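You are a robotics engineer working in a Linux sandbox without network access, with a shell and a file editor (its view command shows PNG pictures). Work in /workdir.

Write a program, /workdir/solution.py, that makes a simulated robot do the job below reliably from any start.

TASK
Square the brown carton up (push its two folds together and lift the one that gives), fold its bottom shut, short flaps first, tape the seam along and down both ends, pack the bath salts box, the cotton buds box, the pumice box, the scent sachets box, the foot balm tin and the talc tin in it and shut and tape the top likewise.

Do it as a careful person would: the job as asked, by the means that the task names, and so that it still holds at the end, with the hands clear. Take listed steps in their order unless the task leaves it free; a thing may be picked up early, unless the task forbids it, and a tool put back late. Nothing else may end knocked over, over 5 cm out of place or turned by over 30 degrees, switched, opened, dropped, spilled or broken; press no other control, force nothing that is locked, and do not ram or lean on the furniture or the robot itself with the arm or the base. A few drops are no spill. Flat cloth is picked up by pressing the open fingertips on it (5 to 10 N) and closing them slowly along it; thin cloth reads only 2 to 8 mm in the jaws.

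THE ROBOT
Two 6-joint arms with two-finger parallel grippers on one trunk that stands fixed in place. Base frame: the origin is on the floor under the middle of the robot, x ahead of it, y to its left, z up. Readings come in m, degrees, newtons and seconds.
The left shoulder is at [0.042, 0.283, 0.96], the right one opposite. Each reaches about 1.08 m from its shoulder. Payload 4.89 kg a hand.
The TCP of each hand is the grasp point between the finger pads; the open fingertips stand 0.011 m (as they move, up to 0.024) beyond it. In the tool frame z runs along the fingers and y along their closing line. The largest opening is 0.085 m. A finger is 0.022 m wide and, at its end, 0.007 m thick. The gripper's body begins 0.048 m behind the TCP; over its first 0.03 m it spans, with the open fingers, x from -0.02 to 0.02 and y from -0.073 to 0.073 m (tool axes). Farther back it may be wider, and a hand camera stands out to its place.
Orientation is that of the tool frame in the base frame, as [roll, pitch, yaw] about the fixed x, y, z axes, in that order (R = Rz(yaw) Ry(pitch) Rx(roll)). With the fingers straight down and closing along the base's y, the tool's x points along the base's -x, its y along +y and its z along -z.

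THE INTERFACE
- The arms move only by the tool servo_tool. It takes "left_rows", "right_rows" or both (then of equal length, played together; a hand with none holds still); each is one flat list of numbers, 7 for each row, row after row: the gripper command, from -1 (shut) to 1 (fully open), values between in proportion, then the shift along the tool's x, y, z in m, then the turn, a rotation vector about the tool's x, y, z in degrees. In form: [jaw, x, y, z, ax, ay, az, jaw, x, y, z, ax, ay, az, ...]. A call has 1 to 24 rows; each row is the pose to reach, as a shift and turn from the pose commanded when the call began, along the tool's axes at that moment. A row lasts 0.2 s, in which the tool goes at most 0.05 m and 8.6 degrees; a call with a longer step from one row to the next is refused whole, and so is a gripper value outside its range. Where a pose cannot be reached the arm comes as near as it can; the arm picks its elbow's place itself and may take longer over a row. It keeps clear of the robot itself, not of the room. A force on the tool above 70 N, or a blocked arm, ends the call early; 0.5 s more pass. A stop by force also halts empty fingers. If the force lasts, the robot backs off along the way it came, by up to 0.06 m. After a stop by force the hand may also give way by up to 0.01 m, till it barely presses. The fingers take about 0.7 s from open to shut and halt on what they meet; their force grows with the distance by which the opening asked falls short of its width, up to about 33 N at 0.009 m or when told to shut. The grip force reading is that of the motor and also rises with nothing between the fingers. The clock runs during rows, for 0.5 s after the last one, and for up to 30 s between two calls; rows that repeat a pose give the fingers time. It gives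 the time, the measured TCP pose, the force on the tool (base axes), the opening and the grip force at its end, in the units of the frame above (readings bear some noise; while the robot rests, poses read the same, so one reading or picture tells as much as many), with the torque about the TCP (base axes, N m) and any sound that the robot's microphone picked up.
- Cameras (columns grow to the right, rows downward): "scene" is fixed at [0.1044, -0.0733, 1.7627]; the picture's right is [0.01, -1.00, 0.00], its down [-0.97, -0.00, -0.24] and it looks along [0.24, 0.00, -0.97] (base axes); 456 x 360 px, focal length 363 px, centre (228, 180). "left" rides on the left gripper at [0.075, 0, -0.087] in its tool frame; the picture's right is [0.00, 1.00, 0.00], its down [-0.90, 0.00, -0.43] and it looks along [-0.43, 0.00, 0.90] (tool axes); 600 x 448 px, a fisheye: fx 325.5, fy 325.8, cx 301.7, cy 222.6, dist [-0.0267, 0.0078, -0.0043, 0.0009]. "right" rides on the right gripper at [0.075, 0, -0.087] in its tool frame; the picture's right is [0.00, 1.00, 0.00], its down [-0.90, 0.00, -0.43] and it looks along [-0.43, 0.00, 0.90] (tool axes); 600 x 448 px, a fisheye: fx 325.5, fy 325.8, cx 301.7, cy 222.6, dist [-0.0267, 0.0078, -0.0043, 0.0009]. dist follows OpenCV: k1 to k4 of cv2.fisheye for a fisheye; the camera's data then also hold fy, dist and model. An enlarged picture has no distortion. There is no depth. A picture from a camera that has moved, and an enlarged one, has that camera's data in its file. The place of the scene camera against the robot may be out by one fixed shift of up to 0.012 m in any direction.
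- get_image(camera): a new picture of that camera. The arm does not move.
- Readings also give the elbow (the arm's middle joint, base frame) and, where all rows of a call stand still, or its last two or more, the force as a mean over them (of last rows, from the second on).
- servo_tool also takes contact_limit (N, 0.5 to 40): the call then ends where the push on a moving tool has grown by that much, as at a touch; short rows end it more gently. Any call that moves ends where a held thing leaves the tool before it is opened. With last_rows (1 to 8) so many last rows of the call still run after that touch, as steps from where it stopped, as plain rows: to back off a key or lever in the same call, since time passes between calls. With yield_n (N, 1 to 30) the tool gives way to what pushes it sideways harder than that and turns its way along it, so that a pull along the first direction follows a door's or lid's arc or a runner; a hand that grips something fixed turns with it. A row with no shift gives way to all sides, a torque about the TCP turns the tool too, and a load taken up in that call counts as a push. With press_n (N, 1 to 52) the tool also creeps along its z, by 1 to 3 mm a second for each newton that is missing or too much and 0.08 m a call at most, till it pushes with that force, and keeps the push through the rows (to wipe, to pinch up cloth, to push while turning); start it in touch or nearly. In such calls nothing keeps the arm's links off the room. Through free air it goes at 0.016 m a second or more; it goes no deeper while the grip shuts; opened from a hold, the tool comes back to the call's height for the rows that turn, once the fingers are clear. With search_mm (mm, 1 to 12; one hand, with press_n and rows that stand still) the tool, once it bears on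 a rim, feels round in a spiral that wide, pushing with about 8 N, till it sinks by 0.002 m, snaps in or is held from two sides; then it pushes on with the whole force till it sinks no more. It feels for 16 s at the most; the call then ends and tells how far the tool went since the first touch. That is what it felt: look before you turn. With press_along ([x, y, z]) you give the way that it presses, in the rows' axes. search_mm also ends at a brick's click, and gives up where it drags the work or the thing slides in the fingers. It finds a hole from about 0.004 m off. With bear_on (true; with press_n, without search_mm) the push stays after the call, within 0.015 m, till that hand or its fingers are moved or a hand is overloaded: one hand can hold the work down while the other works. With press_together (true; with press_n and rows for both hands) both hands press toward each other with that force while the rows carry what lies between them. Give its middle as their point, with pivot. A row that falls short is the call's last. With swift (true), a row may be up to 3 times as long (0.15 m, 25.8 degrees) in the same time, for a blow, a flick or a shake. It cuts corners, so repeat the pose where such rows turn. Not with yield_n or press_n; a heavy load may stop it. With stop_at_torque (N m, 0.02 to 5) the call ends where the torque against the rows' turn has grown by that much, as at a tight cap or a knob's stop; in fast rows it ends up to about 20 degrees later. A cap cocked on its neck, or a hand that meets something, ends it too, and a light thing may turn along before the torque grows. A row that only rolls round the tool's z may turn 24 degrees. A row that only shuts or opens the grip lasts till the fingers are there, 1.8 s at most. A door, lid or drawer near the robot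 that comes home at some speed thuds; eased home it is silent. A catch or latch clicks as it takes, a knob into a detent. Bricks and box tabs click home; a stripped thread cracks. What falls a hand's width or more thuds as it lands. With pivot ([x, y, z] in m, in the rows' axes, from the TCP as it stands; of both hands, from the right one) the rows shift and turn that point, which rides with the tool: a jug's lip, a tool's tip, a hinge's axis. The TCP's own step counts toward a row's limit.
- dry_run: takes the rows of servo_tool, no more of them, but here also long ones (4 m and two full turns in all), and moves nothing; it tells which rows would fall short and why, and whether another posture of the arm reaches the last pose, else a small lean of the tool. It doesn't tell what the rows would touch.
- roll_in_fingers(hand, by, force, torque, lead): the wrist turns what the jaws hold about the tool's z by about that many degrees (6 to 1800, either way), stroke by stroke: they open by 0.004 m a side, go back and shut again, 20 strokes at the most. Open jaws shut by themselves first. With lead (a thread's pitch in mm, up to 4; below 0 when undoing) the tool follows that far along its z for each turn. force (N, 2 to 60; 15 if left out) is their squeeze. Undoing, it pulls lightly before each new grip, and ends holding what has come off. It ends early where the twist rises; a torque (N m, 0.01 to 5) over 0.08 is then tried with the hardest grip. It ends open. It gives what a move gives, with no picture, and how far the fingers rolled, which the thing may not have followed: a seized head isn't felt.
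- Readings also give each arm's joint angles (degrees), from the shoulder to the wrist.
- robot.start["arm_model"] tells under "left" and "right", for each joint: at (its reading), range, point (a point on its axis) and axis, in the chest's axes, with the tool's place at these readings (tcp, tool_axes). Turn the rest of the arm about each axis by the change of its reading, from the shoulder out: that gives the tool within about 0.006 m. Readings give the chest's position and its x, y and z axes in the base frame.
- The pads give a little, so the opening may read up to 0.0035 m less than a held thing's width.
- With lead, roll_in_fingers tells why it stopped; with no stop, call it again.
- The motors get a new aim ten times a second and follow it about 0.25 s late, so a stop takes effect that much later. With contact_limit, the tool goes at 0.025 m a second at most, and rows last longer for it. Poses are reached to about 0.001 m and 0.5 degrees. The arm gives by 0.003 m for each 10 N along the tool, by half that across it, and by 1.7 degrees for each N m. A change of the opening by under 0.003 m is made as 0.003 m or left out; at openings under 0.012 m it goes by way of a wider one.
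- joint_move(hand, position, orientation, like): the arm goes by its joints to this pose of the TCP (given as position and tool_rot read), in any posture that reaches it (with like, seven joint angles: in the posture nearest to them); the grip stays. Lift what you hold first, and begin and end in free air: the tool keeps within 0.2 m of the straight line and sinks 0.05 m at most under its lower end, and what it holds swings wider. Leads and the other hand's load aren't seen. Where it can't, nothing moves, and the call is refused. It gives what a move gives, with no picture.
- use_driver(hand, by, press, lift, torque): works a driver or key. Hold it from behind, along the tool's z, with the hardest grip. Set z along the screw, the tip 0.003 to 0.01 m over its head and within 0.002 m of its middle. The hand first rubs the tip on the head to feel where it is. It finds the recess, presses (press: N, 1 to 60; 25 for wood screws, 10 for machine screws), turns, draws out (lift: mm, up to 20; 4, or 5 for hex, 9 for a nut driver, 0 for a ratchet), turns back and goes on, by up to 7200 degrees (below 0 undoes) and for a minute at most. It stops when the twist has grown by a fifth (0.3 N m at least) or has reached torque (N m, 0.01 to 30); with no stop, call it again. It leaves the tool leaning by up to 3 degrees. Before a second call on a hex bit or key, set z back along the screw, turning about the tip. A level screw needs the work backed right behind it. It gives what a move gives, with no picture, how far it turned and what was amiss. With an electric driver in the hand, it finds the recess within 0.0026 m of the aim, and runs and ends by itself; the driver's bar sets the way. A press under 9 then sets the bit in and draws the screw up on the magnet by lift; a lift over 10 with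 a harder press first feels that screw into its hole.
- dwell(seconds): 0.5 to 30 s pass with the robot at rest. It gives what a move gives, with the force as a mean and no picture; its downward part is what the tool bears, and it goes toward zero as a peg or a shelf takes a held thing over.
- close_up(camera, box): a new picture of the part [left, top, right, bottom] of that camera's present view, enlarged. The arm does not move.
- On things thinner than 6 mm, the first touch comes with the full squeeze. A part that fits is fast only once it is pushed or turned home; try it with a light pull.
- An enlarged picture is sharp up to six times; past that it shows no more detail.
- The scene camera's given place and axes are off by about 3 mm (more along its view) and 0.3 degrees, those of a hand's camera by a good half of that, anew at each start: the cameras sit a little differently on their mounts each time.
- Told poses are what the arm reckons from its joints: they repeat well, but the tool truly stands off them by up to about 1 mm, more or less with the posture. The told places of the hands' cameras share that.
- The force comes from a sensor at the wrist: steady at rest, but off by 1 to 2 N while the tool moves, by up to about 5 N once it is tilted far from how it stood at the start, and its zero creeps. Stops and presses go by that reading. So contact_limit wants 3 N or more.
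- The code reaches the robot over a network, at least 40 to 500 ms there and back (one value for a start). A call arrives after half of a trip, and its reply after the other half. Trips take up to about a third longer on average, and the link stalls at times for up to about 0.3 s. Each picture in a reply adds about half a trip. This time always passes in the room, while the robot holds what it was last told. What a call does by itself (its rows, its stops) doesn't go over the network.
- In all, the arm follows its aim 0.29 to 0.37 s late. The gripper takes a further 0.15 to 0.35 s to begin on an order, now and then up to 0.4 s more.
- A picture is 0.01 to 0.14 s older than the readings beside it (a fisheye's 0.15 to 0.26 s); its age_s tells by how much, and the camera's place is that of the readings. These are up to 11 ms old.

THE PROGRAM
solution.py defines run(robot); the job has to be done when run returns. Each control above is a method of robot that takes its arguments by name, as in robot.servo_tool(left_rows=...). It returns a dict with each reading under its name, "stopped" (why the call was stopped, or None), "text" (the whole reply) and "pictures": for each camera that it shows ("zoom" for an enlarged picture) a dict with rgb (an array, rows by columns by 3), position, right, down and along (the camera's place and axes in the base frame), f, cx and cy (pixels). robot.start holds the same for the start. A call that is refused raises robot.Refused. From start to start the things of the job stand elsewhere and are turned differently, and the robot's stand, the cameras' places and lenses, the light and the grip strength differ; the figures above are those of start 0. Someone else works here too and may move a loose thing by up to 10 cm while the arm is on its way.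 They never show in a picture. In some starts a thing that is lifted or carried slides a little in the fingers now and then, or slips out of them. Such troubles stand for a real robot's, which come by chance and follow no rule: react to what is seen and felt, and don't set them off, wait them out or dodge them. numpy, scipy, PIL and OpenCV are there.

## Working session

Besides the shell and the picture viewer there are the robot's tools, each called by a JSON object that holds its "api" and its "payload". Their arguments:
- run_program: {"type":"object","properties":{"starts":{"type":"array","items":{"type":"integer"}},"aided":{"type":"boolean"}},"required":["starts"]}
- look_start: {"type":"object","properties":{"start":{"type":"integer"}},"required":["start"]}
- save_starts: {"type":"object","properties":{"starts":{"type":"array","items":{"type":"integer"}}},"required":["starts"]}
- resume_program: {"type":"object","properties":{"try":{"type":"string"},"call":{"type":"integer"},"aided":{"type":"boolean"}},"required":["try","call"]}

Start 0 reads:
time_s: 0.0
left_position: [0.666, 0.205, 0.9835]
left_tool_rot: [179.7, 0.0, -179.6]
left_ft_force: [0.0, 0.0, 0.0]
left_wrist_torque: [0.0, 0.0, 0.0]
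left_opening: 0.0853
left_grasp_force: 0.0
left_joint angles: [7.6, 22.0, 0.0, 87.1, 109.1, 90.3, 8.0]
left_elbow: [0.2169, 0.3919, 1.3539]
right_position: [0.6263, -0.3499, 1.017]
right_tool_rot: [-179.9, 0.0, -180.0]
right_ft_force: [0.0, 0.0, 0.0]
right_wrist_torque: [0.0, 0.0, 0.0]
right_opening: 0.0853
right_grasp_force: 0.0
right_joint angles: [-6.5, 11.0, 0.0, 96.6, 107.6, 90.1, -6.5]
right_elbow: [0.141, -0.4221, 1.377]
chest position: [0.0, 0.0001, 0.96]
chest axes: [[1.0, 0.0004, 0.0], [-0.0004, 1.0, 0.0], [0.0, 0.0, 1.0]]
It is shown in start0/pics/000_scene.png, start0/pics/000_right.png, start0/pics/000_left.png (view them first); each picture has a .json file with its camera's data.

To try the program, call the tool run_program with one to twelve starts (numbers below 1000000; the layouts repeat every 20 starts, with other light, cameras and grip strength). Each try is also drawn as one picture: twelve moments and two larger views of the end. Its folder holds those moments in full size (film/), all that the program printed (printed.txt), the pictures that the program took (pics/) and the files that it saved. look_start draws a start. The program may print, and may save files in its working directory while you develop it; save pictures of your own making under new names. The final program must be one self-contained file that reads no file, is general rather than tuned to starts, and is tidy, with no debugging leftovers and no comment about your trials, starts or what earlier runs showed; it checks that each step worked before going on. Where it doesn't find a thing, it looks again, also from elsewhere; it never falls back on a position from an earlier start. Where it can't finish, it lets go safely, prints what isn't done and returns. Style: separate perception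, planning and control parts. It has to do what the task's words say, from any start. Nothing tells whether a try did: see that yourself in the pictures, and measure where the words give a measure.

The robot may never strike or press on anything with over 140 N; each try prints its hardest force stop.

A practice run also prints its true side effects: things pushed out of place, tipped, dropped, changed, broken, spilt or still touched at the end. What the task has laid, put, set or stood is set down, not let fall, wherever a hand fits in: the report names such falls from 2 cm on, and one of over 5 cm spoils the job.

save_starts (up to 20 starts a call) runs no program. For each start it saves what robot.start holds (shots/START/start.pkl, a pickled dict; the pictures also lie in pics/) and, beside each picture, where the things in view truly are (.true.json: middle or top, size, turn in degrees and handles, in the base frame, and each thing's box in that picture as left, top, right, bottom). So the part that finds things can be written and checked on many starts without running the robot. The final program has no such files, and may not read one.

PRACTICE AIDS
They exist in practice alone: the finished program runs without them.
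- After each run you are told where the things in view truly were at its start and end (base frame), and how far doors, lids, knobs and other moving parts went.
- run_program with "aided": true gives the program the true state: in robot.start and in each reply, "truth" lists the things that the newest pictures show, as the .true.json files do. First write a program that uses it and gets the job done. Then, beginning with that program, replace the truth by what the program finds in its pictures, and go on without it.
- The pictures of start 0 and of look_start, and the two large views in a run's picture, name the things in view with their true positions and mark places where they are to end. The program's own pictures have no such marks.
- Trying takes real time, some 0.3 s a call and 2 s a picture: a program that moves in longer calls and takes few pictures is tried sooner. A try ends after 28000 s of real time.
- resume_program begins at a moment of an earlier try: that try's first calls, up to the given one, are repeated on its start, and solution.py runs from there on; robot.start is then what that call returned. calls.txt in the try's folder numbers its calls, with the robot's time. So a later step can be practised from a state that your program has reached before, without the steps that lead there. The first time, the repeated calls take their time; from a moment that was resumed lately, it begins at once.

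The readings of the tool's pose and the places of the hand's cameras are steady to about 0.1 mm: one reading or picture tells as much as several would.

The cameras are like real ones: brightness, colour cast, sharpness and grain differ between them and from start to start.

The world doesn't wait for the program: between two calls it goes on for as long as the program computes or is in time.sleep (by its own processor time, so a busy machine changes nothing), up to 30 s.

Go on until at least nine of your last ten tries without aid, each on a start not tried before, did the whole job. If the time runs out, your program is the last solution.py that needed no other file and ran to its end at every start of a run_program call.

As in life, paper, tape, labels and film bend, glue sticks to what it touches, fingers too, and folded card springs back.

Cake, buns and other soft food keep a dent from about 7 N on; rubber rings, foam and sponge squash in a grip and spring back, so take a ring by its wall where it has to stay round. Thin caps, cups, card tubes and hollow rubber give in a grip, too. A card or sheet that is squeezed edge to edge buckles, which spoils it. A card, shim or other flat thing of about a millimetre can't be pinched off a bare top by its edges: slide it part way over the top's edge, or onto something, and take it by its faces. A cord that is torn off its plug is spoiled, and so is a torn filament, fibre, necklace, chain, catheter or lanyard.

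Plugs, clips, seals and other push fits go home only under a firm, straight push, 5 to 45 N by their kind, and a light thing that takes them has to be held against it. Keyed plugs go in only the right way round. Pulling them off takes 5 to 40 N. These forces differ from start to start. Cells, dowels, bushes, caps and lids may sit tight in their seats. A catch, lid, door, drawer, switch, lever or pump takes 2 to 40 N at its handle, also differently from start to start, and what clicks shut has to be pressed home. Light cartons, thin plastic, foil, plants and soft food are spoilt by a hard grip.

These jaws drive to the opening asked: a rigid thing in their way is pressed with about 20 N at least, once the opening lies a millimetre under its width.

```bash
cd /workdir; ls -laR . | head -50; for f in start0/pics/*.json; do echo $f; cat $f; echo; done; nproc; free -g
```

```text
.:
total 16
drwxr-xr-x  4 agent agent 4096 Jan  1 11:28 .
drwxr-xr-x 22 root  root  4096 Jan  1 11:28 ..
drwxr-xr-x  2 agent agent 4096 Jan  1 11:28 pics
drwxr-xr-x  3 agent agent 4096 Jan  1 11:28 start0

./pics:
total 8
drwxr-xr-x 2 agent agent 4096 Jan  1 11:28 .
drwxr-xr-x 4 agent agent 4096 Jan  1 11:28 ..

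./start0:
total 12
drwxr-xr-x 3 agent agent 4096 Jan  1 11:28 .
drwxr-xr-x 4 agent agent 4096 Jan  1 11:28 ..
drwxr-xr-x 2 agent agent 4096 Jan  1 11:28 pics

./start0/pics:
total 988
drwxr-xr-x 2 agent agent   4096 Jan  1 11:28 .
drwxr-xr-x 3 agent agent   4096 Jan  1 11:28 ..
-rw-r--r-- 1 agent agent    271 Jan  1  1970 000_left.json
-rw-r--r-- 1 agent agent 359239 Jan  1  1970 000_left.png
-rw-r--r-- 1 agent agent    274 Jan  1  1970 000_right.json
-rw-r--r-- 1 agent agent 368971 Jan  1  1970 000_right.png
-rw-r--r-- 1 agent agent    195 Jan  1  1970 000_scene.json
-rw-r--r-- 1 agent agent 255110 Jan  1  1970 000_scene.png
start0/pics/000_left.json
{"position": [0.5909, 0.2037, 1.0701], "right": [-0.0053, 1.0, 0.0068], "down": [0.9031, 0.002, 0.4294], "along": [0.4294, 0.0084, -0.9031], "f": 325.5, "cx": 301.7, "cy": 222.6, "fy": 325.8, "dist": [-0.0267, 0.0078, -0.0043, 0.0009], "model": "fisheye", "age_s": 0.221}
start0/pics/000_right.json
{"position": [0.5512, -0.349, 1.1046], "right": [0.0018, 1.0, -0.0004], "down": [0.9035, -0.0014, 0.4285], "along": [0.4285, -0.0011, -0.9035], "f": 325.5, "cx": 301.7, "cy": 222.6, "fy": 325.8, "dist": [-0.0267, 0.0078, -0.0043, 0.0009], "model": "fisheye", "age_s": 0.235}
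start0/pics/000_scene.json
{"position": [0.1044, -0.0733, 1.7627], "right": [0.005, -1.0, 0.0], "down": [-0.9705, -0.0049, -0.2411], "along": [0.2411, 0.0012, -0.9705], "f": 363.1, "cx": 228.0, "cy": 180.0, "age_s": 0.029}
2
               total        used        free      shared  buff/cache   available
Mem:               3           0           3           0           0           3
Swap:              0           0           0
```

View /workdir/start0/pics/000_scene.png

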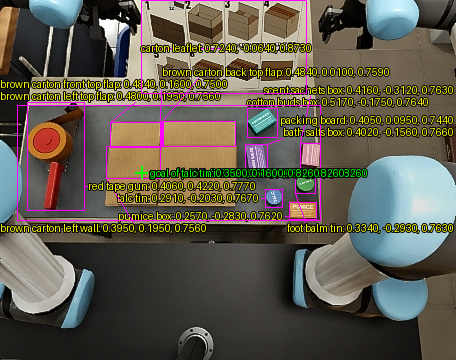

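View /workdir/start0/pics/000_right.png

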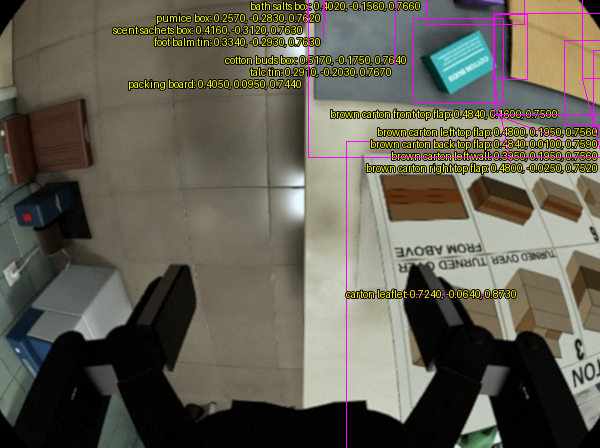

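View /workdir/start0/pics/000_left.png

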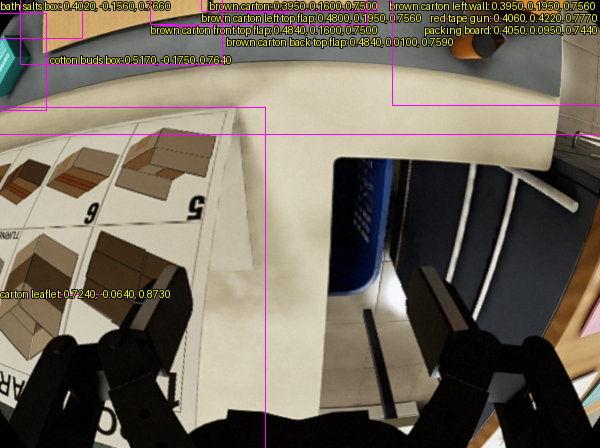

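{"api": "save_starts", "payload": {"starts": [0,1,2,3,4,5,6,7,8,9,10,11,12,13,14,15,16,17,18,19]}}

```text
shots/0: start.pkl, pics/000_scene.true.json, pics/000_right.true.json, pics/000_left.true.json
shots/1: start.pkl, pics/000_scene.true.json, pics/000_right.true.json, pics/000_left.true.json
shots/2: start.pkl, pics/000_scene.true.json, pics/000_right.true.json, pics/000_left.true.json
shots/3: start.pkl, pics/000_scene.true.json, pics/000_right.true.json, pics/000_left.true.json
shots/4: start.pkl, pics/000_scene.true.json, pics/000_right.true.json, pics/000_left.true.json
shots/5: start.pkl, pics/000_scene.true.json, pics/000_right.true.json, pics/000_left.true.json
shots/6: start.pkl, pics/000_scene.true.json, pics/000_right.true.json, pics/000_left.true.json
shots/7: start.pkl, pics/000_scene.true.json, pics/000_right.true.json, pics/000_left.true.json
shots/8: start.pkl, pics/000_scene.true.json, pics/000_right.true.json, pics/000_left.true.json
shots/9: start.pkl, pics/000_scene.true.json, pics/000_right.true.json, pics/000_left.true.json
shots/10: start.pkl, pics/000_scene.true.json, pics/000_right.true.json, pics/000_left.true.json
shots/11: start.pkl, pics/000_scene.true.json, pics/000_right.true.json, pics/000_left.true.json
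shots/12: start.pkl, pics/000_scene.true.json, pics/000_right.true.json, pics/000_left.true.json
shots/13: start.pkl, pics/000_scene.true.json, pics/000_right.true.json, pics/000_left.true.json
shots/14: start.pkl, pics/000_scene.true.json, pics/000_right.true.json, pics/000_left.true.json
shots/15: start.pkl, pics/000_scene.true.json, pics/000_right.true.json, pics/000_left.true.json
shots/16: start.pkl, pics/000_scene.true.json, pics/000_right.true.json, pics/000_left.true.json
shots/17: start.pkl, pics/000_scene.true.json, pics/000_right.true.json, pics/000_left.true.json
shots/18: start.pkl, pics/000_scene.true.json, pics/000_right.true.json, pics/000_left.true.json
shots/19: start.pkl, pics/000_scene.true.json, pics/000_right.true.json, pics/000_left.true.json
```

{"api": "look_start", "payload": {"start": 1}}

```text
time_s: 0.0
left_position: [0.6349, 0.4044, 0.9891]
left_tool_rot: [180.0, 0.0, -179.9]
left_ft_force: [0.0, 0.0, 0.0]
left_wrist_torque: [0.0, 0.0, 0.0]
left_opening: 0.0852
left_grasp_force: 0.0
left_joint angles: [-11.9, 12.8, 0.0, 98.7, 111.5, 90.0, -11.8]
left_elbow: [0.154, 0.4331, 1.374]
right_position: [0.5314, -0.1787, 1.0338]
right_tool_rot: [-180.0, 0.0, 180.0]
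right_ft_force: [0.0, 0.0, 0.0]
right_wrist_torque: [0.0, 0.0, 0.0]
right_opening: 0.0852
right_grasp_force: 0.0
right_joint angles: [12.5, 4.8, 0.0, 101.2, 106.0, 90.0, 12.4]
right_elbow: [0.0931, -0.4059, 1.3841]
chest position: [0.0, -0.0001, 0.96]
chest axes: [[1.0, 0.0, 0.0], [0.0, 1.0, 0.0], [0.0, 0.0, 1.0]]
pictures: runs/002_start1/pics/000_scene.png, runs/002_start1/pics/000_right.png, runs/002_start1/pics/000_left.png
```

```bash
cd /workdir; ls shots/0 shots/0/pics; python3 -c "
import json,pickle
d=json.load(open('shots/0/pics/000_scene.true.json'))
for t in (d if isinstance(d,list) else d.items()): print(t)
s=pickle.load(open('shots/0/start.pkl','rb'))
for k,v in s.items():
    if k=='pictures':
        for c,p in v.items(): print(c,{a:(b if a!='rgb' else b.shape) for a,b in p.items()})
    else: print(k,':',v)
"; python3 -V; pip list 2>/dev/null
```

```text
shots/0:
pics
start.pkl

shots/0/pics:
000_left.json
000_left.png
000_left.true.json
000_right.json
000_right.png
000_right.true.json
000_scene.json
000_scene.png
000_scene.true.json
('time_s', 0.0)
('things', [{'name': 'brown carton', 'centre': [0.395, 0.16, 0.75], 'size': [0.22, 0.101, 0.004], 'yaw': -90.0, 'tilt': 0, 'foot_top_z': [0.748, 0.751]}, {'name': 'bath salts box', 'centre': [0.402, -0.156, 0.766], 'size': [0.078, 0.05, 0.036], 'yaw': 8.0, 'tilt': 0, 'foot_top_z': [0.748, 0.784], 'box': [245, 144, 267, 175]}, {'name': 'brown carton inside', 'top': [0.35, 0.16, 0.826], 'size': [0.208, 0.138], 'yaw': -90.0}, {'name': 'cotton buds box', 'centre': [0.517, -0.175, 0.764], 'size': [0.072, 0.046, 0.032], 'yaw': -55.0, 'tilt': 0, 'foot_top_z': [0.748, 0.78], 'box': [247, 108, 277, 137]}, {'name': 'pumice box', 'centre': [0.257, -0.283, 0.762], 'size': [0.07, 0.044, 0.028], 'yaw': -91.0, 'tilt': 0,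 'foot_top_z': [0.748, 0.776], 'box': [289, 202, 316, 219]}, {'name': 'scent sachets box', 'centre': [0.416, -0.312, 0.763], 'size': [0.064, 0.048, 0.03], 'yaw': -7.0, 'tilt': 0, 'foot_top_z': [0.748, 0.778], 'box': [300, 143, 320, 169]}, {'name': 'foot balm tin', 'centre': [0.334, -0.293, 0.763], 'size': [0.05, 0.05, 0.03], 'yaw': -70.0, 'tilt': 0, 'foot_top_z': [0.748, 0.778], 'box': [295, 174, 315, 193]}, {'name': 'talc tin', 'centre': [0.291, -0.203, 0.767], 'size': [0.044, 0.044, 0.038], 'yaw': 19.0, 'tilt': 0, 'foot_top_z': [0.748, 0.786], 'box': [265, 189, 282, 207]}, {'name': 'brown carton left top flap', 'centre': [0.48, 0.195, 0.756], 'handles': [[0.51, 0.195, 0.756]], 'moves': 'turns', 'axis': [0.0, 1.0, -0.03], 'pivot': [0.442, 0.195, 0.756], 'now': 0.0, 'shut_open': [90.0, 0.0], 'box': [110, 122, 161, 147]}, {'name': 'brown carton front top flap', 'centre': [0.484, 0.16, 0.75], 'handles': [[0.514, 0.16, 0.75]], 'moves': 'turns', 'axis': [0.0, -1.0, 0.0], 'pivot': [0.446, 0.16, 0.75], 'now': 0.0, 'shut_open': [90.0, 0.0], 'box': [160, 122, 163, 145]}, {'name': 'carton leaflet', 'centre': [0.724, -0.064, 0.873], 'size': [0.42, 0.193, 0.265], 'yaw': -88.0, 'tilt': 0, 'foot_top_z': [0.74, 1.005], 'box': [141, 0, 306, 93]}, {'name': 'brown carton back top flap', 'centre': [0.484, 0.01, 0.759], 'handles': [[0.514, 0.01, 0.759]], 'moves': 'turns', 'axis': [0.0, 1.0, 0.0], 'pivot': [0.446, 0.01, 0.759], 'now': 0.0, 'shut_open': [90.0, 0.0], 'box': [162, 121, 235, 146]}, {'name': 'brown carton left wall', 'centre': [0.395, 0.195, 0.756], 'moves': 'turns', 'axis': [-1.0, 0.0, 0.0], 'pivot': [0.395, 0.12, 0.757], 'now': 2.0, 'shut_open': [90.0, 0.0], 'box': [106, 146, 160, 178]}, {'name': 'packing board', 'centre': [0.405, 0.095, 0.744], 'size': [0.86, 0.34, 0.008], 'yaw':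 -90.0, 'tilt': 0, 'foot_top_z': [0.74, 0.748], 'box': [17, 105, 320, 220]}, {'name': 'brown carton right top flap', 'centre': [0.48, -0.025, 0.752], 'handles': [[0.51, -0.025, 0.752]], 'moves': 'turns', 'axis': [0.0, -1.0, 0.03], 'pivot': [0.442, -0.025, 0.752], 'now': -0.0, 'shut_open': [90.0, 0.0]}, {'name': 'red tape gun', 'centre': [0.406, 0.422, 0.777], 'size': [0.307, 0.125, 0.058], 'yaw': -2.0, 'tilt': 0, 'foot_top_z': [0.748, 0.806], 'handles': [[0.312, 0.408, 0.777]], 'box': [27, 102, 84, 210]}])
stopped : None
text : time_s: 0.0
left_position: [0.666, 0.205, 0.9835]
left_tool_rot: [179.7, 0.0, -179.6]
left_ft_force: [0.0, 0.0, 0.0]
left_wrist_torque: [0.0, 0.0, 0.0]
left_opening: 0.0853
left_grasp_force: 0.0
left_joint angles: [7.6, 22.0, 0.0, 87.1, 109.1, 90.3, 8.0]
left_elbow: [0.2169, 0.3919, 1.3539]
right_position: [0.6263, -0.3499, 1.017]
right_tool_rot: [-179.9, 0.0, -180.0]
right_ft_force: [0.0, 0.0, 0.0]
right_wrist_torque: [0.0, 0.0, 0.0]
right_opening: 0.0853
right_grasp_force: 0.0
right_joint angles: [-6.5, 11.0, 0.0, 96.6, 107.6, 90.1, -6.5]
right_elbow: [0.141, -0.4221, 1.377]
chest position: [0.0, 0.0001, 0.96]
chest axes: [[1.0, 0.0004, 0.0], [-0.0004, 1.0, 0.0], [0.0, 0.0, 1.0]]
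time_s : 0.0
left_position : [0.666, 0.205, 0.9835]
left_tool_rot : [179.7, 0.0, -179.6]
left_ft_force : [0.0, 0.0, 0.0]
left_wrist_torque : [0.0, 0.0, 0.0]
left_opening : 0.0853
left_grasp_force : 0.0
left_joint angles : [7.6, 22.0, 0.0, 87.1, 109.1, 90.3, 8.0]
left_elbow : [0.2169, 0.3919, 1.3539]
right_position : [0.6263, -0.3499, 1.017]
right_tool_rot : [-179.9, 0.0, -180.0]
right_ft_force : [0.0, 0.0, 0.0]
right_wrist_torque : [0.0, 0.0, 0.0]
right_opening : 0.0853
right_grasp_force : 0.0
right_joint angles : [-6.5, 11.0, 0.0, 96.6, 107.6, 90.1, -6.5]
right_elbow : [0.141, -0.4221, 1.377]
chest position : [0.0, 0.0001, 0.96]
chest axes : [[1.0, 0.0004, 0.0], [-0.0004, 1.0, 0.0], [0.0, 0.0, 1.0]]
scene {'position': array([ 0.1044, -0.0733,  1.7627]), 'right': array([ 0.005, -1.   ,  0.   ]), 'down': array([-0.9705, -0.0049, -0.2411]), 'along': array([ 0.2411,  0.0012, -0.9705]), 'f': 363.1, 'cx': 228.0, 'cy': 180.0, 'age_s': 0.029, 'rgb': (360, 456, 3)}
right {'position': array([ 0.5512, -0.349 ,  1.1046]), 'right': array([ 1.8e-03,  1.0e+00, -4.0e-04]), 'down': array([ 0.9035, -0.0014,  0.4285]), 'along': array([ 0.4285, -0.0011, -0.9035]), 'f': 325.5, 'cx': 301.7, 'cy': 222.6, 'fy': 325.8, 'dist': array([-0.0267,  0.0078, -0.0043,  0.0009]), 'model': 'fisheye', 'age_s': 0.235, 'rgb': (448, 600, 3)}
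left {'position': array([0.5909, 0.2037, 1.0701]), 'right': array([-0.0053,  1.    ,  0.0068]), 'down': array([0.9031, 0.002 , 0.4294]), 'along': array([ 0.4294,  0.0084, -0.9031]), 'f': 325.5, 'cx': 301.7, 'cy': 222.6, 'fy': 325.8, 'dist': array([-0.0267,  0.0078, -0.0043,  0.0009]), 'model': 'fisheye', 'age_s': 0.221, 'rgb': (448, 600, 3)}
arm_model : {'left': {'at': [7.62, 22.0, 0.0, 87.14, 109.1, 90.28, 8.0], 'range': [[-170.0, 170.0], [-95.0, 112.0], [0.0, 0.0], [2.0, 164.0], [-66.0, 273.0], [-170.0, 170.0], [-175.0, 175.0]], 'point': [[0.06, 0.42, 0.0], [0.0417, 0.2832, 0.0], [0.0417, 0.2832, 0.0], [0.2169, 0.3919, 0.3941], [0.5839, 0.3428, 0.2656], [0.5671, 0.2169, 0.2656], [0.6662, 0.2042, 0.1655]], 'axis': [[0.0, 0.0, -1.0], [0.1326, 0.9912, 0.0], [0.0, 0.0, 0.0], [0.1326, 0.9912, 0.0], [-0.1326, -0.9912, 0.0], [0.9912, -0.1326, -0.0006], [-0.0001, -0.0049, 1.0]], 'slides': [False, False, False, False, False, False, False], 'tcp': [0.6662, 0.2049, 0.0235], 'tool_axes': [[-1.0, -0.0065, -0.0001], [-0.0065, 1.0, 0.0049], [0.0001, 0.0049, -1.0]]}, 'right': {'at': [-6.49, 10.98, 0.0, 96.59, 107.55, 90.14, -6.45], 'range': [[-170.0, 170.0], [-95.0, 112.0], [0.0, 0.0], [2.0, 164.0], [-66.0, 273.0], [-170.0, 170.0], [-175.0, 175.0]], 'point': [[0.06, -0.42, 0.0], [0.0756, -0.2829, 0.0], [0.0756, -0.2829, 0.0], [0.1412, -0.4222, 0.4172], [0.5125, -0.4645, 0.2989], [0.5269, -0.3383, 0.2989], [0.6262, -0.3498, 0.1989]], 'axis': [[0.0, 0.0, 1.0], [0.1131, 0.9936, 0.0], [0.0, 0.0, 0.0], [0.1131, 0.9936, 0.0], [-0.1131, -0.9936, 0.0], [-0.9936, 0.1131, 0.0002], [-0.0005, -0.0024, -1.0]], 'slides': [False, False, False, False, False, False, False], 'tcp': [0.6261, -0.3502, 0.0568], 'tool_axes': [[-1.0, 0.0007, 0.0005], [0.0007, 1.0, -0.0024], [-0.0005, -0.0024, -1.0]]}}
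Python 3.13.15
```

View /workdir/runs/002_start1/pics/000_scene.png

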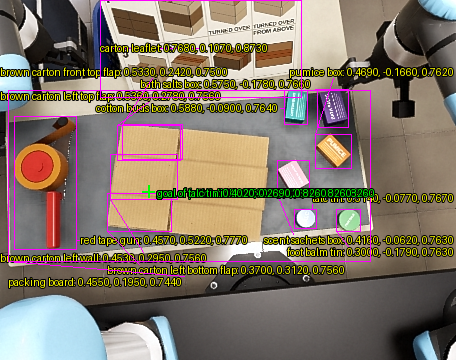

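```bash
cd /workdir; mkdir -p tmp; cat > tools_montage.py <<'E'
import sys,cv2,numpy as np
def montage(files,cols,scale,out,labels=None):
    ims=[]
    for i,f in enumerate(files):
        im=cv2.imread(f) if isinstance(f,str) else f
        im=cv2.resize(im,None,fx=scale,fy=scale,interpolation=cv2.INTER_CUBIC if scale>1 else cv2.INTER_AREA)
        lab=labels[i] if labels else (f[-28:] if isinstance(f,str) else str(i))
        cv2.putText(im,lab,(3,13),0,0.42,(0,255,255),1)
        ims.append(im)
    h=max(i.shape[0] for i in ims); w=max(i.shape[1] for i in ims)
    rows=(len(ims)+cols-1)//cols
    M=np.zeros((rows*h,cols*w,3),np.uint8)
    for k,im in enumerate(ims):
        M[k//cols*h:k//cols*h+im.shape[0],k%cols*w:k%cols*w+im.shape[1]]=im
    cv2.imwrite(out,M)
if __name__=='__main__':
    montage(sys.argv[4:],int(sys.argv[2]),float(sys.argv[3]),sys.argv[1])
E
python3 tools_montage.py tmp/m.png 4 1 $(for i in $(seq 0 11); do echo shots/$i/pics/000_scene.png; done)
python3 tools_montage.py tmp/m2.png 4 1 $(for i in $(seq 12 19); do echo shots/$i/pics/000_scene.png; done)
python3 - <<'E'
import json,pickle
for i in range(20):
    d={}
    for c in ['left','right','scene']:
        for t in json.load(open(f'shots/{i}/pics/000_{c}.true.json'))['things']: d[t['name']]=t
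    s=pickle.load(open(f'shots/{i}/start.pkl','rb'))
    def g(n):
        t=d.get(n)
        return (t.get('centre') or t.get('top'),t.get('yaw')) if t else None
    print(i,'board',g('packing board'),'carton',g('brown carton'),d['brown carton']['size'],d.get('brown carton inside',{}).get('size'),'gun',g('red tape gun'),'leaf',g('carton leaflet'), s['chest position'])
E
```

```text
0 board ([0.405, 0.095, 0.744], -90.0) carton ([0.395, 0.16, 0.75], -90.0) [0.22, 0.101, 0.004] [0.208, 0.138] gun ([0.406, 0.422, 0.777], -2.0) leaf ([0.724, -0.064, 0.873], -88.0) [0.0, 0.0001, 0.96]
1 board ([0.455, 0.195, 0.744], -90.0) carton ([0.446, 0.26, 0.75], -102.0) [0.22, 0.101, 0.004] [0.208, 0.138] gun ([0.457, 0.522, 0.777], -2.0) leaf ([0.768, 0.107, 0.873], -87.0) [0.0, -0.0001, 0.96]Traceback (most recent call last):
  File "<stdin>", line 10, in <module>
KeyError: 'brown carton'
```

View /workdir/tmp/m.png

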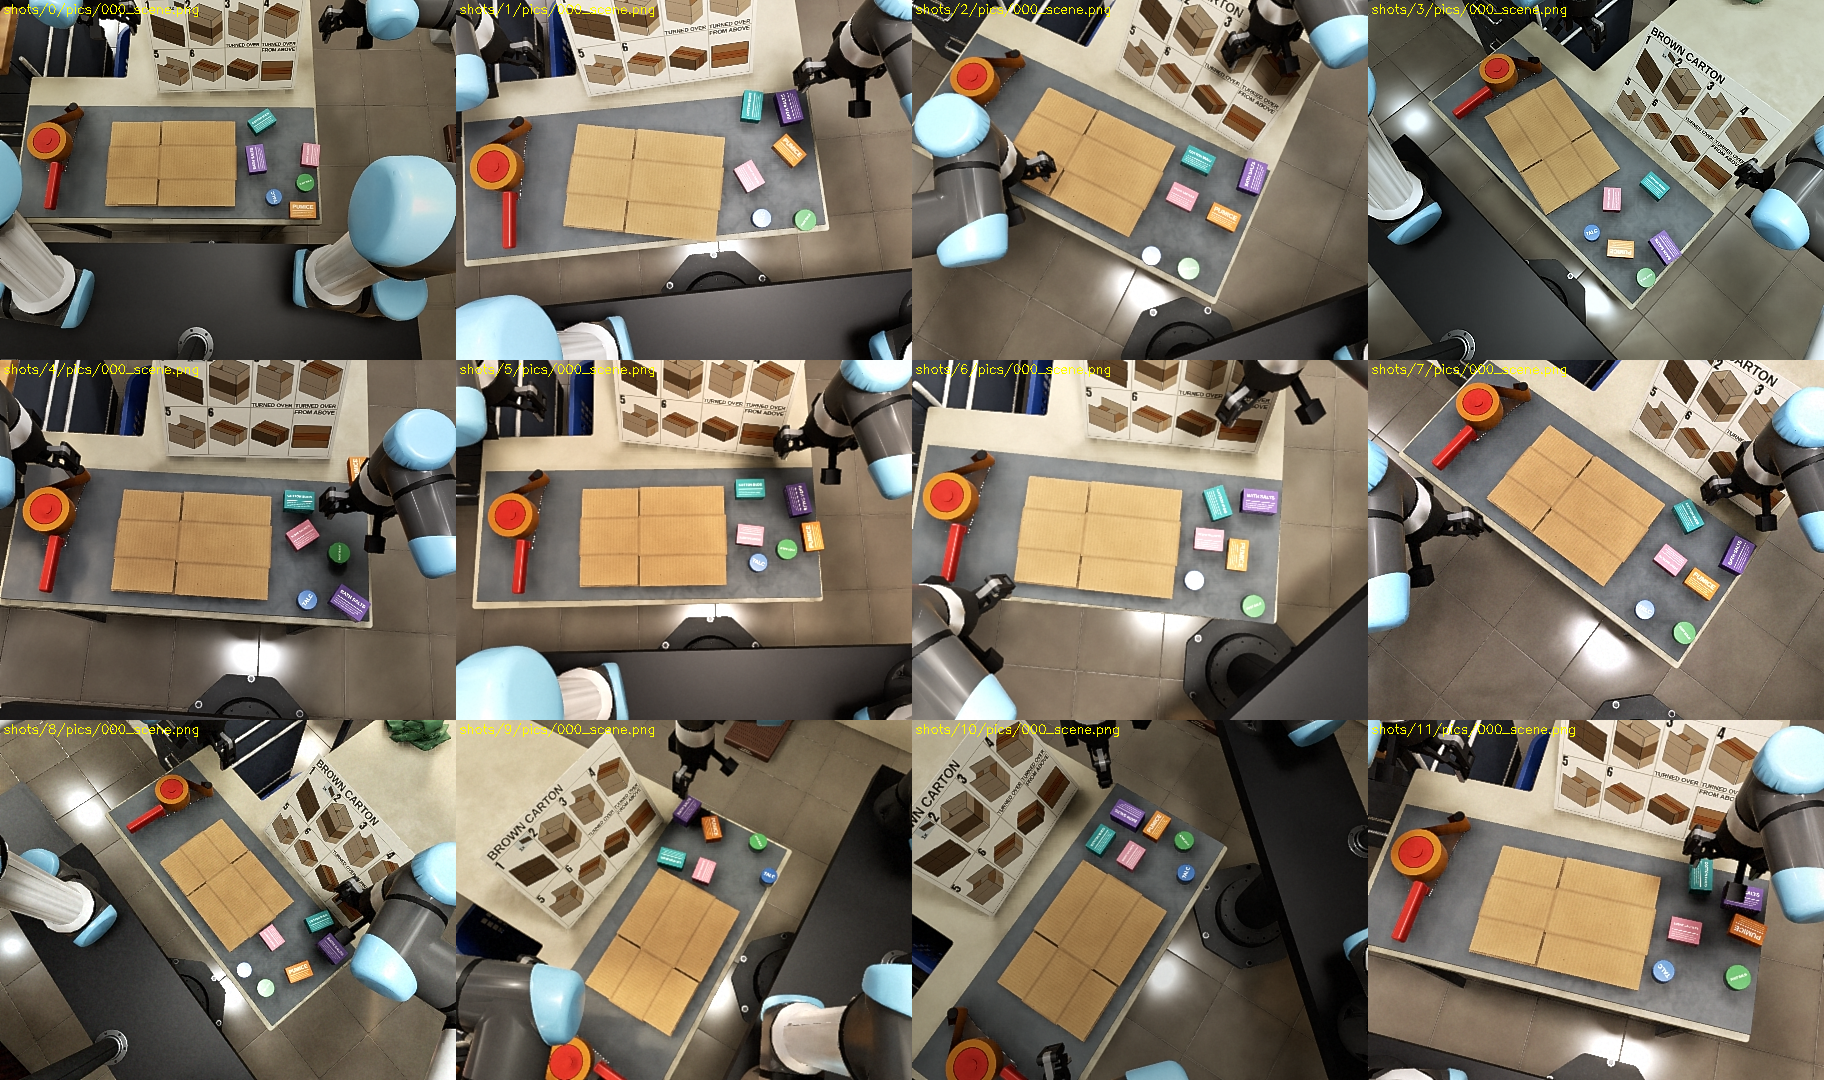

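```bash
cd /workdir; python3 - <<'E'
import json,pickle,numpy as np
for i in range(20):
    d={}
    for c in ['left','right','scene']:
        for t in json.load(open(f'shots/{i}/pics/000_{c}.true.json'))['things']: d[t['name']]=t
    s=pickle.load(open(f'shots/{i}/start.pkl','rb'))
    def g(n):
        t=d.get(n)
        return (t.get('centre') or t.get('top'),t.get('yaw')) if t else None
    print(i,'board',g('packing board'),'carton',g('brown carton'),'in',g('brown carton inside'),d.get('brown carton inside',{}).get('size'),'gun',g('red tape gun'),'leaf',g('carton leaflet'), s['chest position'][2], 'cam',s['pictures']['scene']['position'],s['pictures']['scene']['f'])
print()
for i in range(20):
    d={}
    for c in ['left','right','scene']:
        for t in json.load(open(f'shots/{i}/pics/000_{c}.true.json'))['things']: d[t['name']]=t
    s=pickle.load(open(f'shots/{i}/start.pkl','rb'))
    print(i,s['left_position'],s['right_position'],[ (n.split()[0],d[n]['centre'][:2],d[n]['yaw'],d[n]['size']) for n in sorted(d) if n.endswith('box') or n.endswith('tin')][:2])
E
```

```text
0 board ([0.405, 0.095, 0.744], -90.0) carton ([0.395, 0.16, 0.75], -90.0) in ([0.35, 0.16, 0.826], -90.0) [0.208, 0.138] gun ([0.406, 0.422, 0.777], -2.0) leaf ([0.724, -0.064, 0.873], -88.0) 0.96 cam [ 0.1044 -0.0733  1.7627] 363.1
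1 board ([0.455, 0.195, 0.744], -90.0) carton ([0.446, 0.26, 0.75], -102.0) in ([0.402, 0.269, 0.826], -102.0) [0.208, 0.138] gun ([0.457, 0.522, 0.777], -2.0) leaf ([0.768, 0.107, 0.873], -87.0) 0.96 cam [0.2745 0.1135 1.7397] 409.4
2 board ([0.672, 0.099, 0.744], -135.0) carton None in ([0.679, 0.183, 0.826], -135.0) [0.208, 0.138] gun None leaf ([0.769, -0.246, 0.873], -142.0) 0.9601 cam [0.3437 0.0745 1.7066] 403.2
3 board ([0.455, 0.195, 0.744], -90.0) carton ([0.434, 0.177, 0.75], 78.0) in ([0.478, 0.168, 0.826], 78.0) [0.208, 0.138] gun ([0.457, 0.522, 0.777], -2.0) leaf ([0.751, -0.001, 0.873], -88.0) 0.96 cam [ 0.2239 -0.1655  1.7362] 356.4
4 board None carton ([0.545, 0.26, 0.75], -90.0) in ([0.5, 0.26, 0.826], -90.0) [0.208, 0.138] gun ([0.557, 0.522, 0.777], -2.0) leaf None 0.96 cam [0.2903 0.0774 1.7854] 443.9
5 board None carton ([0.444, 0.254, 0.75], -90.0) in ([0.4, 0.255, 0.826], -90.0) [0.208, 0.138] gun ([0.458, 0.516, 0.777], -2.0) leaf ([0.771, 0.047, 0.873], -97.0) 0.96 cam [0.2689 0.109  1.7566] 400.0
6 board ([0.663, 0.101, 0.744], -136.0) carton None in ([0.672, 0.185, 0.826], -136.0) [0.208, 0.138] gun None leaf ([0.776, -0.24, 0.873], -136.0) 0.96 cam [0.4723 0.1246 1.7173] 416.5
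7 board None carton None in ([0.821, 0.183, 0.826], -135.0) [0.208, 0.138] gun None leaf ([0.898, -0.279, 0.873], -136.0) 0.9599 cam [0.4708 0.1027 1.7103] 406.2
8 board ([0.455, 0.195, 0.744], -90.0) carton None in ([0.4, 0.26, 0.826], -90.0) [0.208, 0.138] gun ([0.457, 0.522, 0.777], -2.0) leaf ([0.745, 0.04, 0.873], -92.0) 0.96 cam [ 0.2637 -0.0486  1.7138] 317.2
9 board None carton ([0.445, 0.31, 0.75], -90.0) in ([0.4, 0.31, 0.826], -90.0) [0.208, 0.138] gun ([0.457, 0.572, 0.777], -2.0) leaf ([0.763, 0.105, 0.873], -97.0) 0.9598 cam [0.2902 0.3833 1.7301] 377.0
10 board None carton None in ([0.674, 0.177, 0.826], -135.0) [0.208, 0.138] gun None leaf ([0.794, -0.25, 0.873], -132.0) 0.96 cam [0.5554 0.2485 1.7044] 384.9
11 board None carton None in ([0.448, 0.252, 0.826], -90.0) [0.208, 0.138] gun ([0.503, 0.514, 0.777], -2.0) leaf None 0.9601 cam [0.2327 0.038  1.703 ] 459.9
12 board None carton ([0.395, 0.26, 0.75], -90.0) in ([0.35, 0.26, 0.826], -90.0) [0.208, 0.138] gun ([0.407, 0.522, 0.777], -2.0) leaf ([0.736, 0.058, 0.873], -88.0) 0.96 cam [ 0.1398 -0.0777  1.7398] 349.2
13 board None carton ([0.38, 0.204, 0.75], -90.0) in ([0.335, 0.203, 0.826], -90.0) [0.208, 0.138] gun ([0.39, 0.465, 0.777], -2.0) leaf ([0.727, 0.012, 0.873], -85.0) 0.96 cam [0.1033 0.6695 1.4406] 373.6
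14 board ([0.672, 0.099, 0.744], -135.0) carton None in ([0.679, 0.183, 0.826], -135.0) [0.208, 0.138] gun ([0.904, 0.329, 0.777], -47.0) leaf ([0.775, -0.267, 0.873], -137.0) 0.9599 cam [ 0.2628 -0.0036  1.6698] 382.0
15 board ([0.455, 0.045, 0.744], -90.0) carton None in ([0.4, 0.11, 0.826], -90.0) [0.208, 0.138] gun None leaf None 0.9598 cam [0.1919 0.0037 1.7006] 329.7
16 board ([0.555, 0.195, 0.744], -90.0) carton None in ([0.5, 0.26, 0.826], -90.0) [0.208, 0.138] gun ([0.557, 0.522, 0.777], -2.0) leaf None 0.96 cam [0.2659 0.119  1.6798] 400.3
17 board ([0.442, 0.087, 0.744], -90.0) carton None in ([0.387, 0.152, 0.826], -90.0) [0.208, 0.138] gun ([0.445, 0.414, 0.777], -2.0) leaf ([0.775, -0.09, 0.873], -88.0) 0.9601 cam [ 0.126  -0.1864  1.6935] 468.2
18 board ([0.444, 0.04, 0.744], -90.0) carton None in ([0.39, 0.106, 0.826], -90.0) [0.208, 0.138] gun ([0.447, 0.367, 0.777], -2.0) leaf ([0.767, -0.093, 0.873], -85.0) 0.96 cam [0.2298 0.0064 1.733 ] 361.5
19 board ([0.405, 0.095, 0.744], -90.0) carton ([0.395, 0.16, 0.75], -90.0) in ([0.35, 0.16, 0.826], -90.0) [0.208, 0.138] gun None leaf ([0.708, -0.06, 0.873], -87.0) 0.96 cam [0.1206 0.5703 1.4165] 494.5

0 [0.666, 0.205, 0.9835] [0.6263, -0.3499, 1.017] [('bath', [0.402, -0.156], 8.0, [0.078, 0.05, 0.036]), ('cotton', [0.517, -0.175], -55.0, [0.072, 0.046, 0.032])]
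1 [0.6349, 0.4044, 0.9891] [0.5314, -0.1787, 1.0338] [('bath', [0.575, -0.178], 7.0, [0.078, 0.05, 0.036]), ('cotton', [0.588, -0.09], -13.0, [0.072, 0.046, 0.032])]
2 [0.569, 0.2206, 0.9956] [0.6701, -0.2774, 1.0096] [('bath', [0.484, -0.267], -39.0, [0.078, 0.05, 0.036]), ('cotton', [0.564, -0.158], -135.0, [0.072, 0.046, 0.032])]
3 [0.6409, 0.2978, 1.0085] [0.6107, -0.2592, 1.0081] [('bath', [0.449, -0.197], 78.0, [0.078, 0.05, 0.036]), ('cotton', [0.56, -0.063], -90.0, [0.072, 0.046, 0.032])]
4 [0.5974, 0.4372, 1.0301] [0.5465, -0.1273, 1.0291] [('bath', [0.421, -0.182], -122.0, [0.078, 0.05, 0.036]), ('cotton', [0.66, -0.063], -90.0, [0.072, 0.046, 0.032])]
5 [0.6289, 0.4177, 1.045] [0.5444, -0.1338, 1.0409] [('bath', [0.525, -0.189], -170.0, [0.078, 0.05, 0.036]), ('cotton', [0.557, -0.069], -90.0, [0.072, 0.046, 0.032])]
6 [0.6224, 0.3226, 1.0588] [0.6016, -0.2119, 1.0892] [('bath', [0.469, -0.231], -136.0, [0.078, 0.05, 0.036]), ('cotton', [0.528, -0.156], 157.0, [0.072, 0.046, 0.032])]
7 [0.6613, 0.3149, 1.0691] [0.6896, -0.2004, 0.9876] [('bath', [0.609, -0.262], -36.0, [0.078, 0.05, 0.036]), ('cotton', [0.721, -0.166], -162.0, [0.072, 0.046, 0.032])]
8 [0.557, 0.3744, 1.076] [0.5472, -0.122, 1.0769] [('bath', [0.56, -0.175], -90.0, [0.078, 0.05, 0.036]), ('cotton', [0.586, -0.091], -16.0, [0.072, 0.046, 0.032])]
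9 [0.5507, 0.4834, 1.078] [0.5525, -0.093, 0.9931] [('bath', [0.593, -0.14], -94.0, [0.078, 0.05, 0.036]), ('cotton', [0.553, 0.015], 14.0, [0.072, 0.046, 0.032])]
10 [0.6744, 0.3519, 1.0906] [0.523, -0.2022, 1.0406] [('bath', [0.473, -0.216], -43.0, [0.078, 0.05, 0.036]), ('cotton', [0.556, -0.163], -135.0, [0.072, 0.046, 0.032])]
11 [0.5854, 0.3967, 1.0828] [0.554, -0.0854, 1.0241] [('bath', [0.611, -0.182], -90.0, [0.078, 0.05, 0.036]), ('cotton', [0.642, -0.088], -172.0, [0.072, 0.046, 0.032])]
12 [0.6707, 0.3964, 0.9888] [0.5584, -0.0465, 1.0032] [('bath', [0.492, -0.158], 6.0, [0.078, 0.05, 0.036]), ('cotton', [0.542, -0.045], 117.0, [0.072, 0.046, 0.032])]
13 [0.6957, 0.3222, 1.0245] [0.5803, -0.2069, 1.0091] [('bath', [0.477, -0.196], 2.0, [0.078, 0.05, 0.036]), ('cotton', [0.446, -0.107], -89.0, [0.072, 0.046, 0.032])]
14 [0.6588, 0.3191, 1.0251] [0.624, -0.1554, 1.0679] [('bath', [0.484, -0.237], -135.0, [0.078, 0.05, 0.036]), ('cotton', [0.586, -0.158], 136.0, [0.072, 0.046, 0.032])]
15 [0.544, 0.1356, 0.987] [0.5563, -0.4321, 1.0211] [('bath', [0.316, -0.203], 95.0, [0.078, 0.05, 0.036]), ('cotton', [0.594, -0.311], 116.0, [0.072, 0.046, 0.032])]
16 [0.5543, 0.3921, 1.0087] [0.5483, -0.1169, 1.0376] [('bath', [0.66, -0.175], -90.0, [0.078, 0.05, 0.036]), ('cotton', [0.685, -0.077], -73.0, [0.072, 0.046, 0.032])]
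17 [0.5957, 0.2037, 0.996] [0.5952, -0.2235, 1.0563] [('bath', [0.566, -0.267], 124.0, [0.078, 0.05, 0.036]), ('cotton', [0.545, -0.172], -90.0, [0.072, 0.046, 0.032])]
18 [0.6254, 0.2066, 1.0647] [0.5616, -0.409, 1.0305] [('bath', [0.568, -0.317], 114.0, [0.078, 0.05, 0.036]), ('cotton', [0.571, -0.223], 168.0, [0.072, 0.046, 0.032])]
19 [0.603, 0.189, 1.0149] [0.4965, -0.2609, 1.0806] [('bath', [0.51, -0.275], -90.0, [0.078, 0.05, 0.036]), ('cotton', [0.51, -0.163], -90.0, [0.072, 0.046, 0.032])]
```

View /workdir/tmp/m2.png

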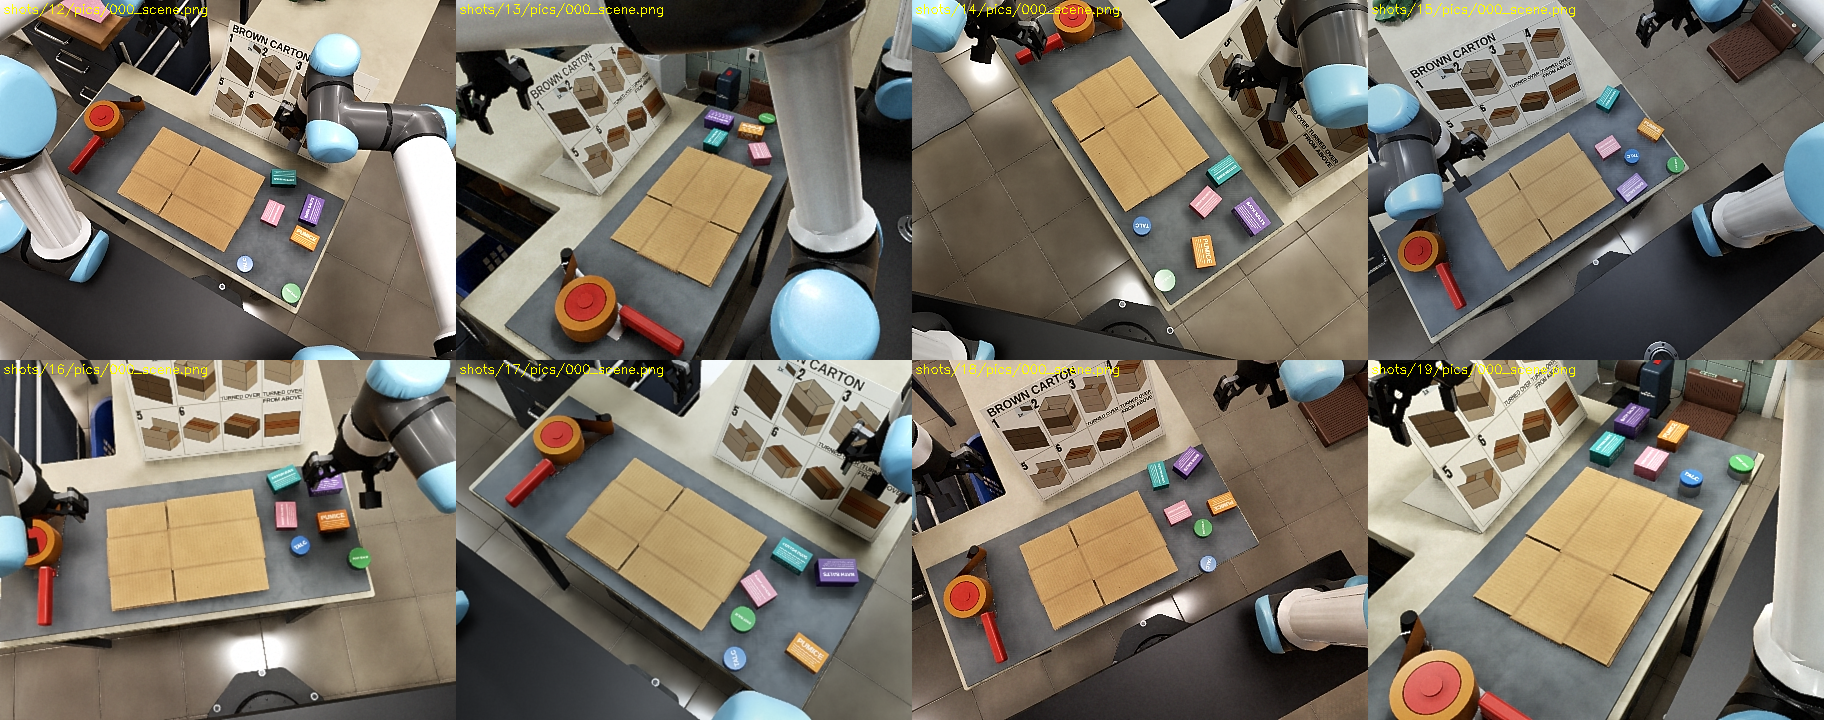

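```bash
cd /workdir; cat > solution.py <<'E'
import numpy as np, cv2
def run(robot):
    print([a for a in dir(robot) if not a.startswith('_')])
    for name,box in [('leaf',[10,10,230,200]),('l1',[20,100,110,170]),('l2',[60,50,150,120]),('l3',[100,10,190,80]),('l4',[70,130,160,200]),('l5',[120,70,210,140])]:
        r=robot.close_up(camera='scene',box=box)
        print(r.keys(), r['text'])
        p=r['pictures']['zoom']
        print({k:(v if k!='rgb' else v.shape) for k,v in p.items()})
    for t in robot.start['truth']: print(t)
E
```

```text
(no output)
```

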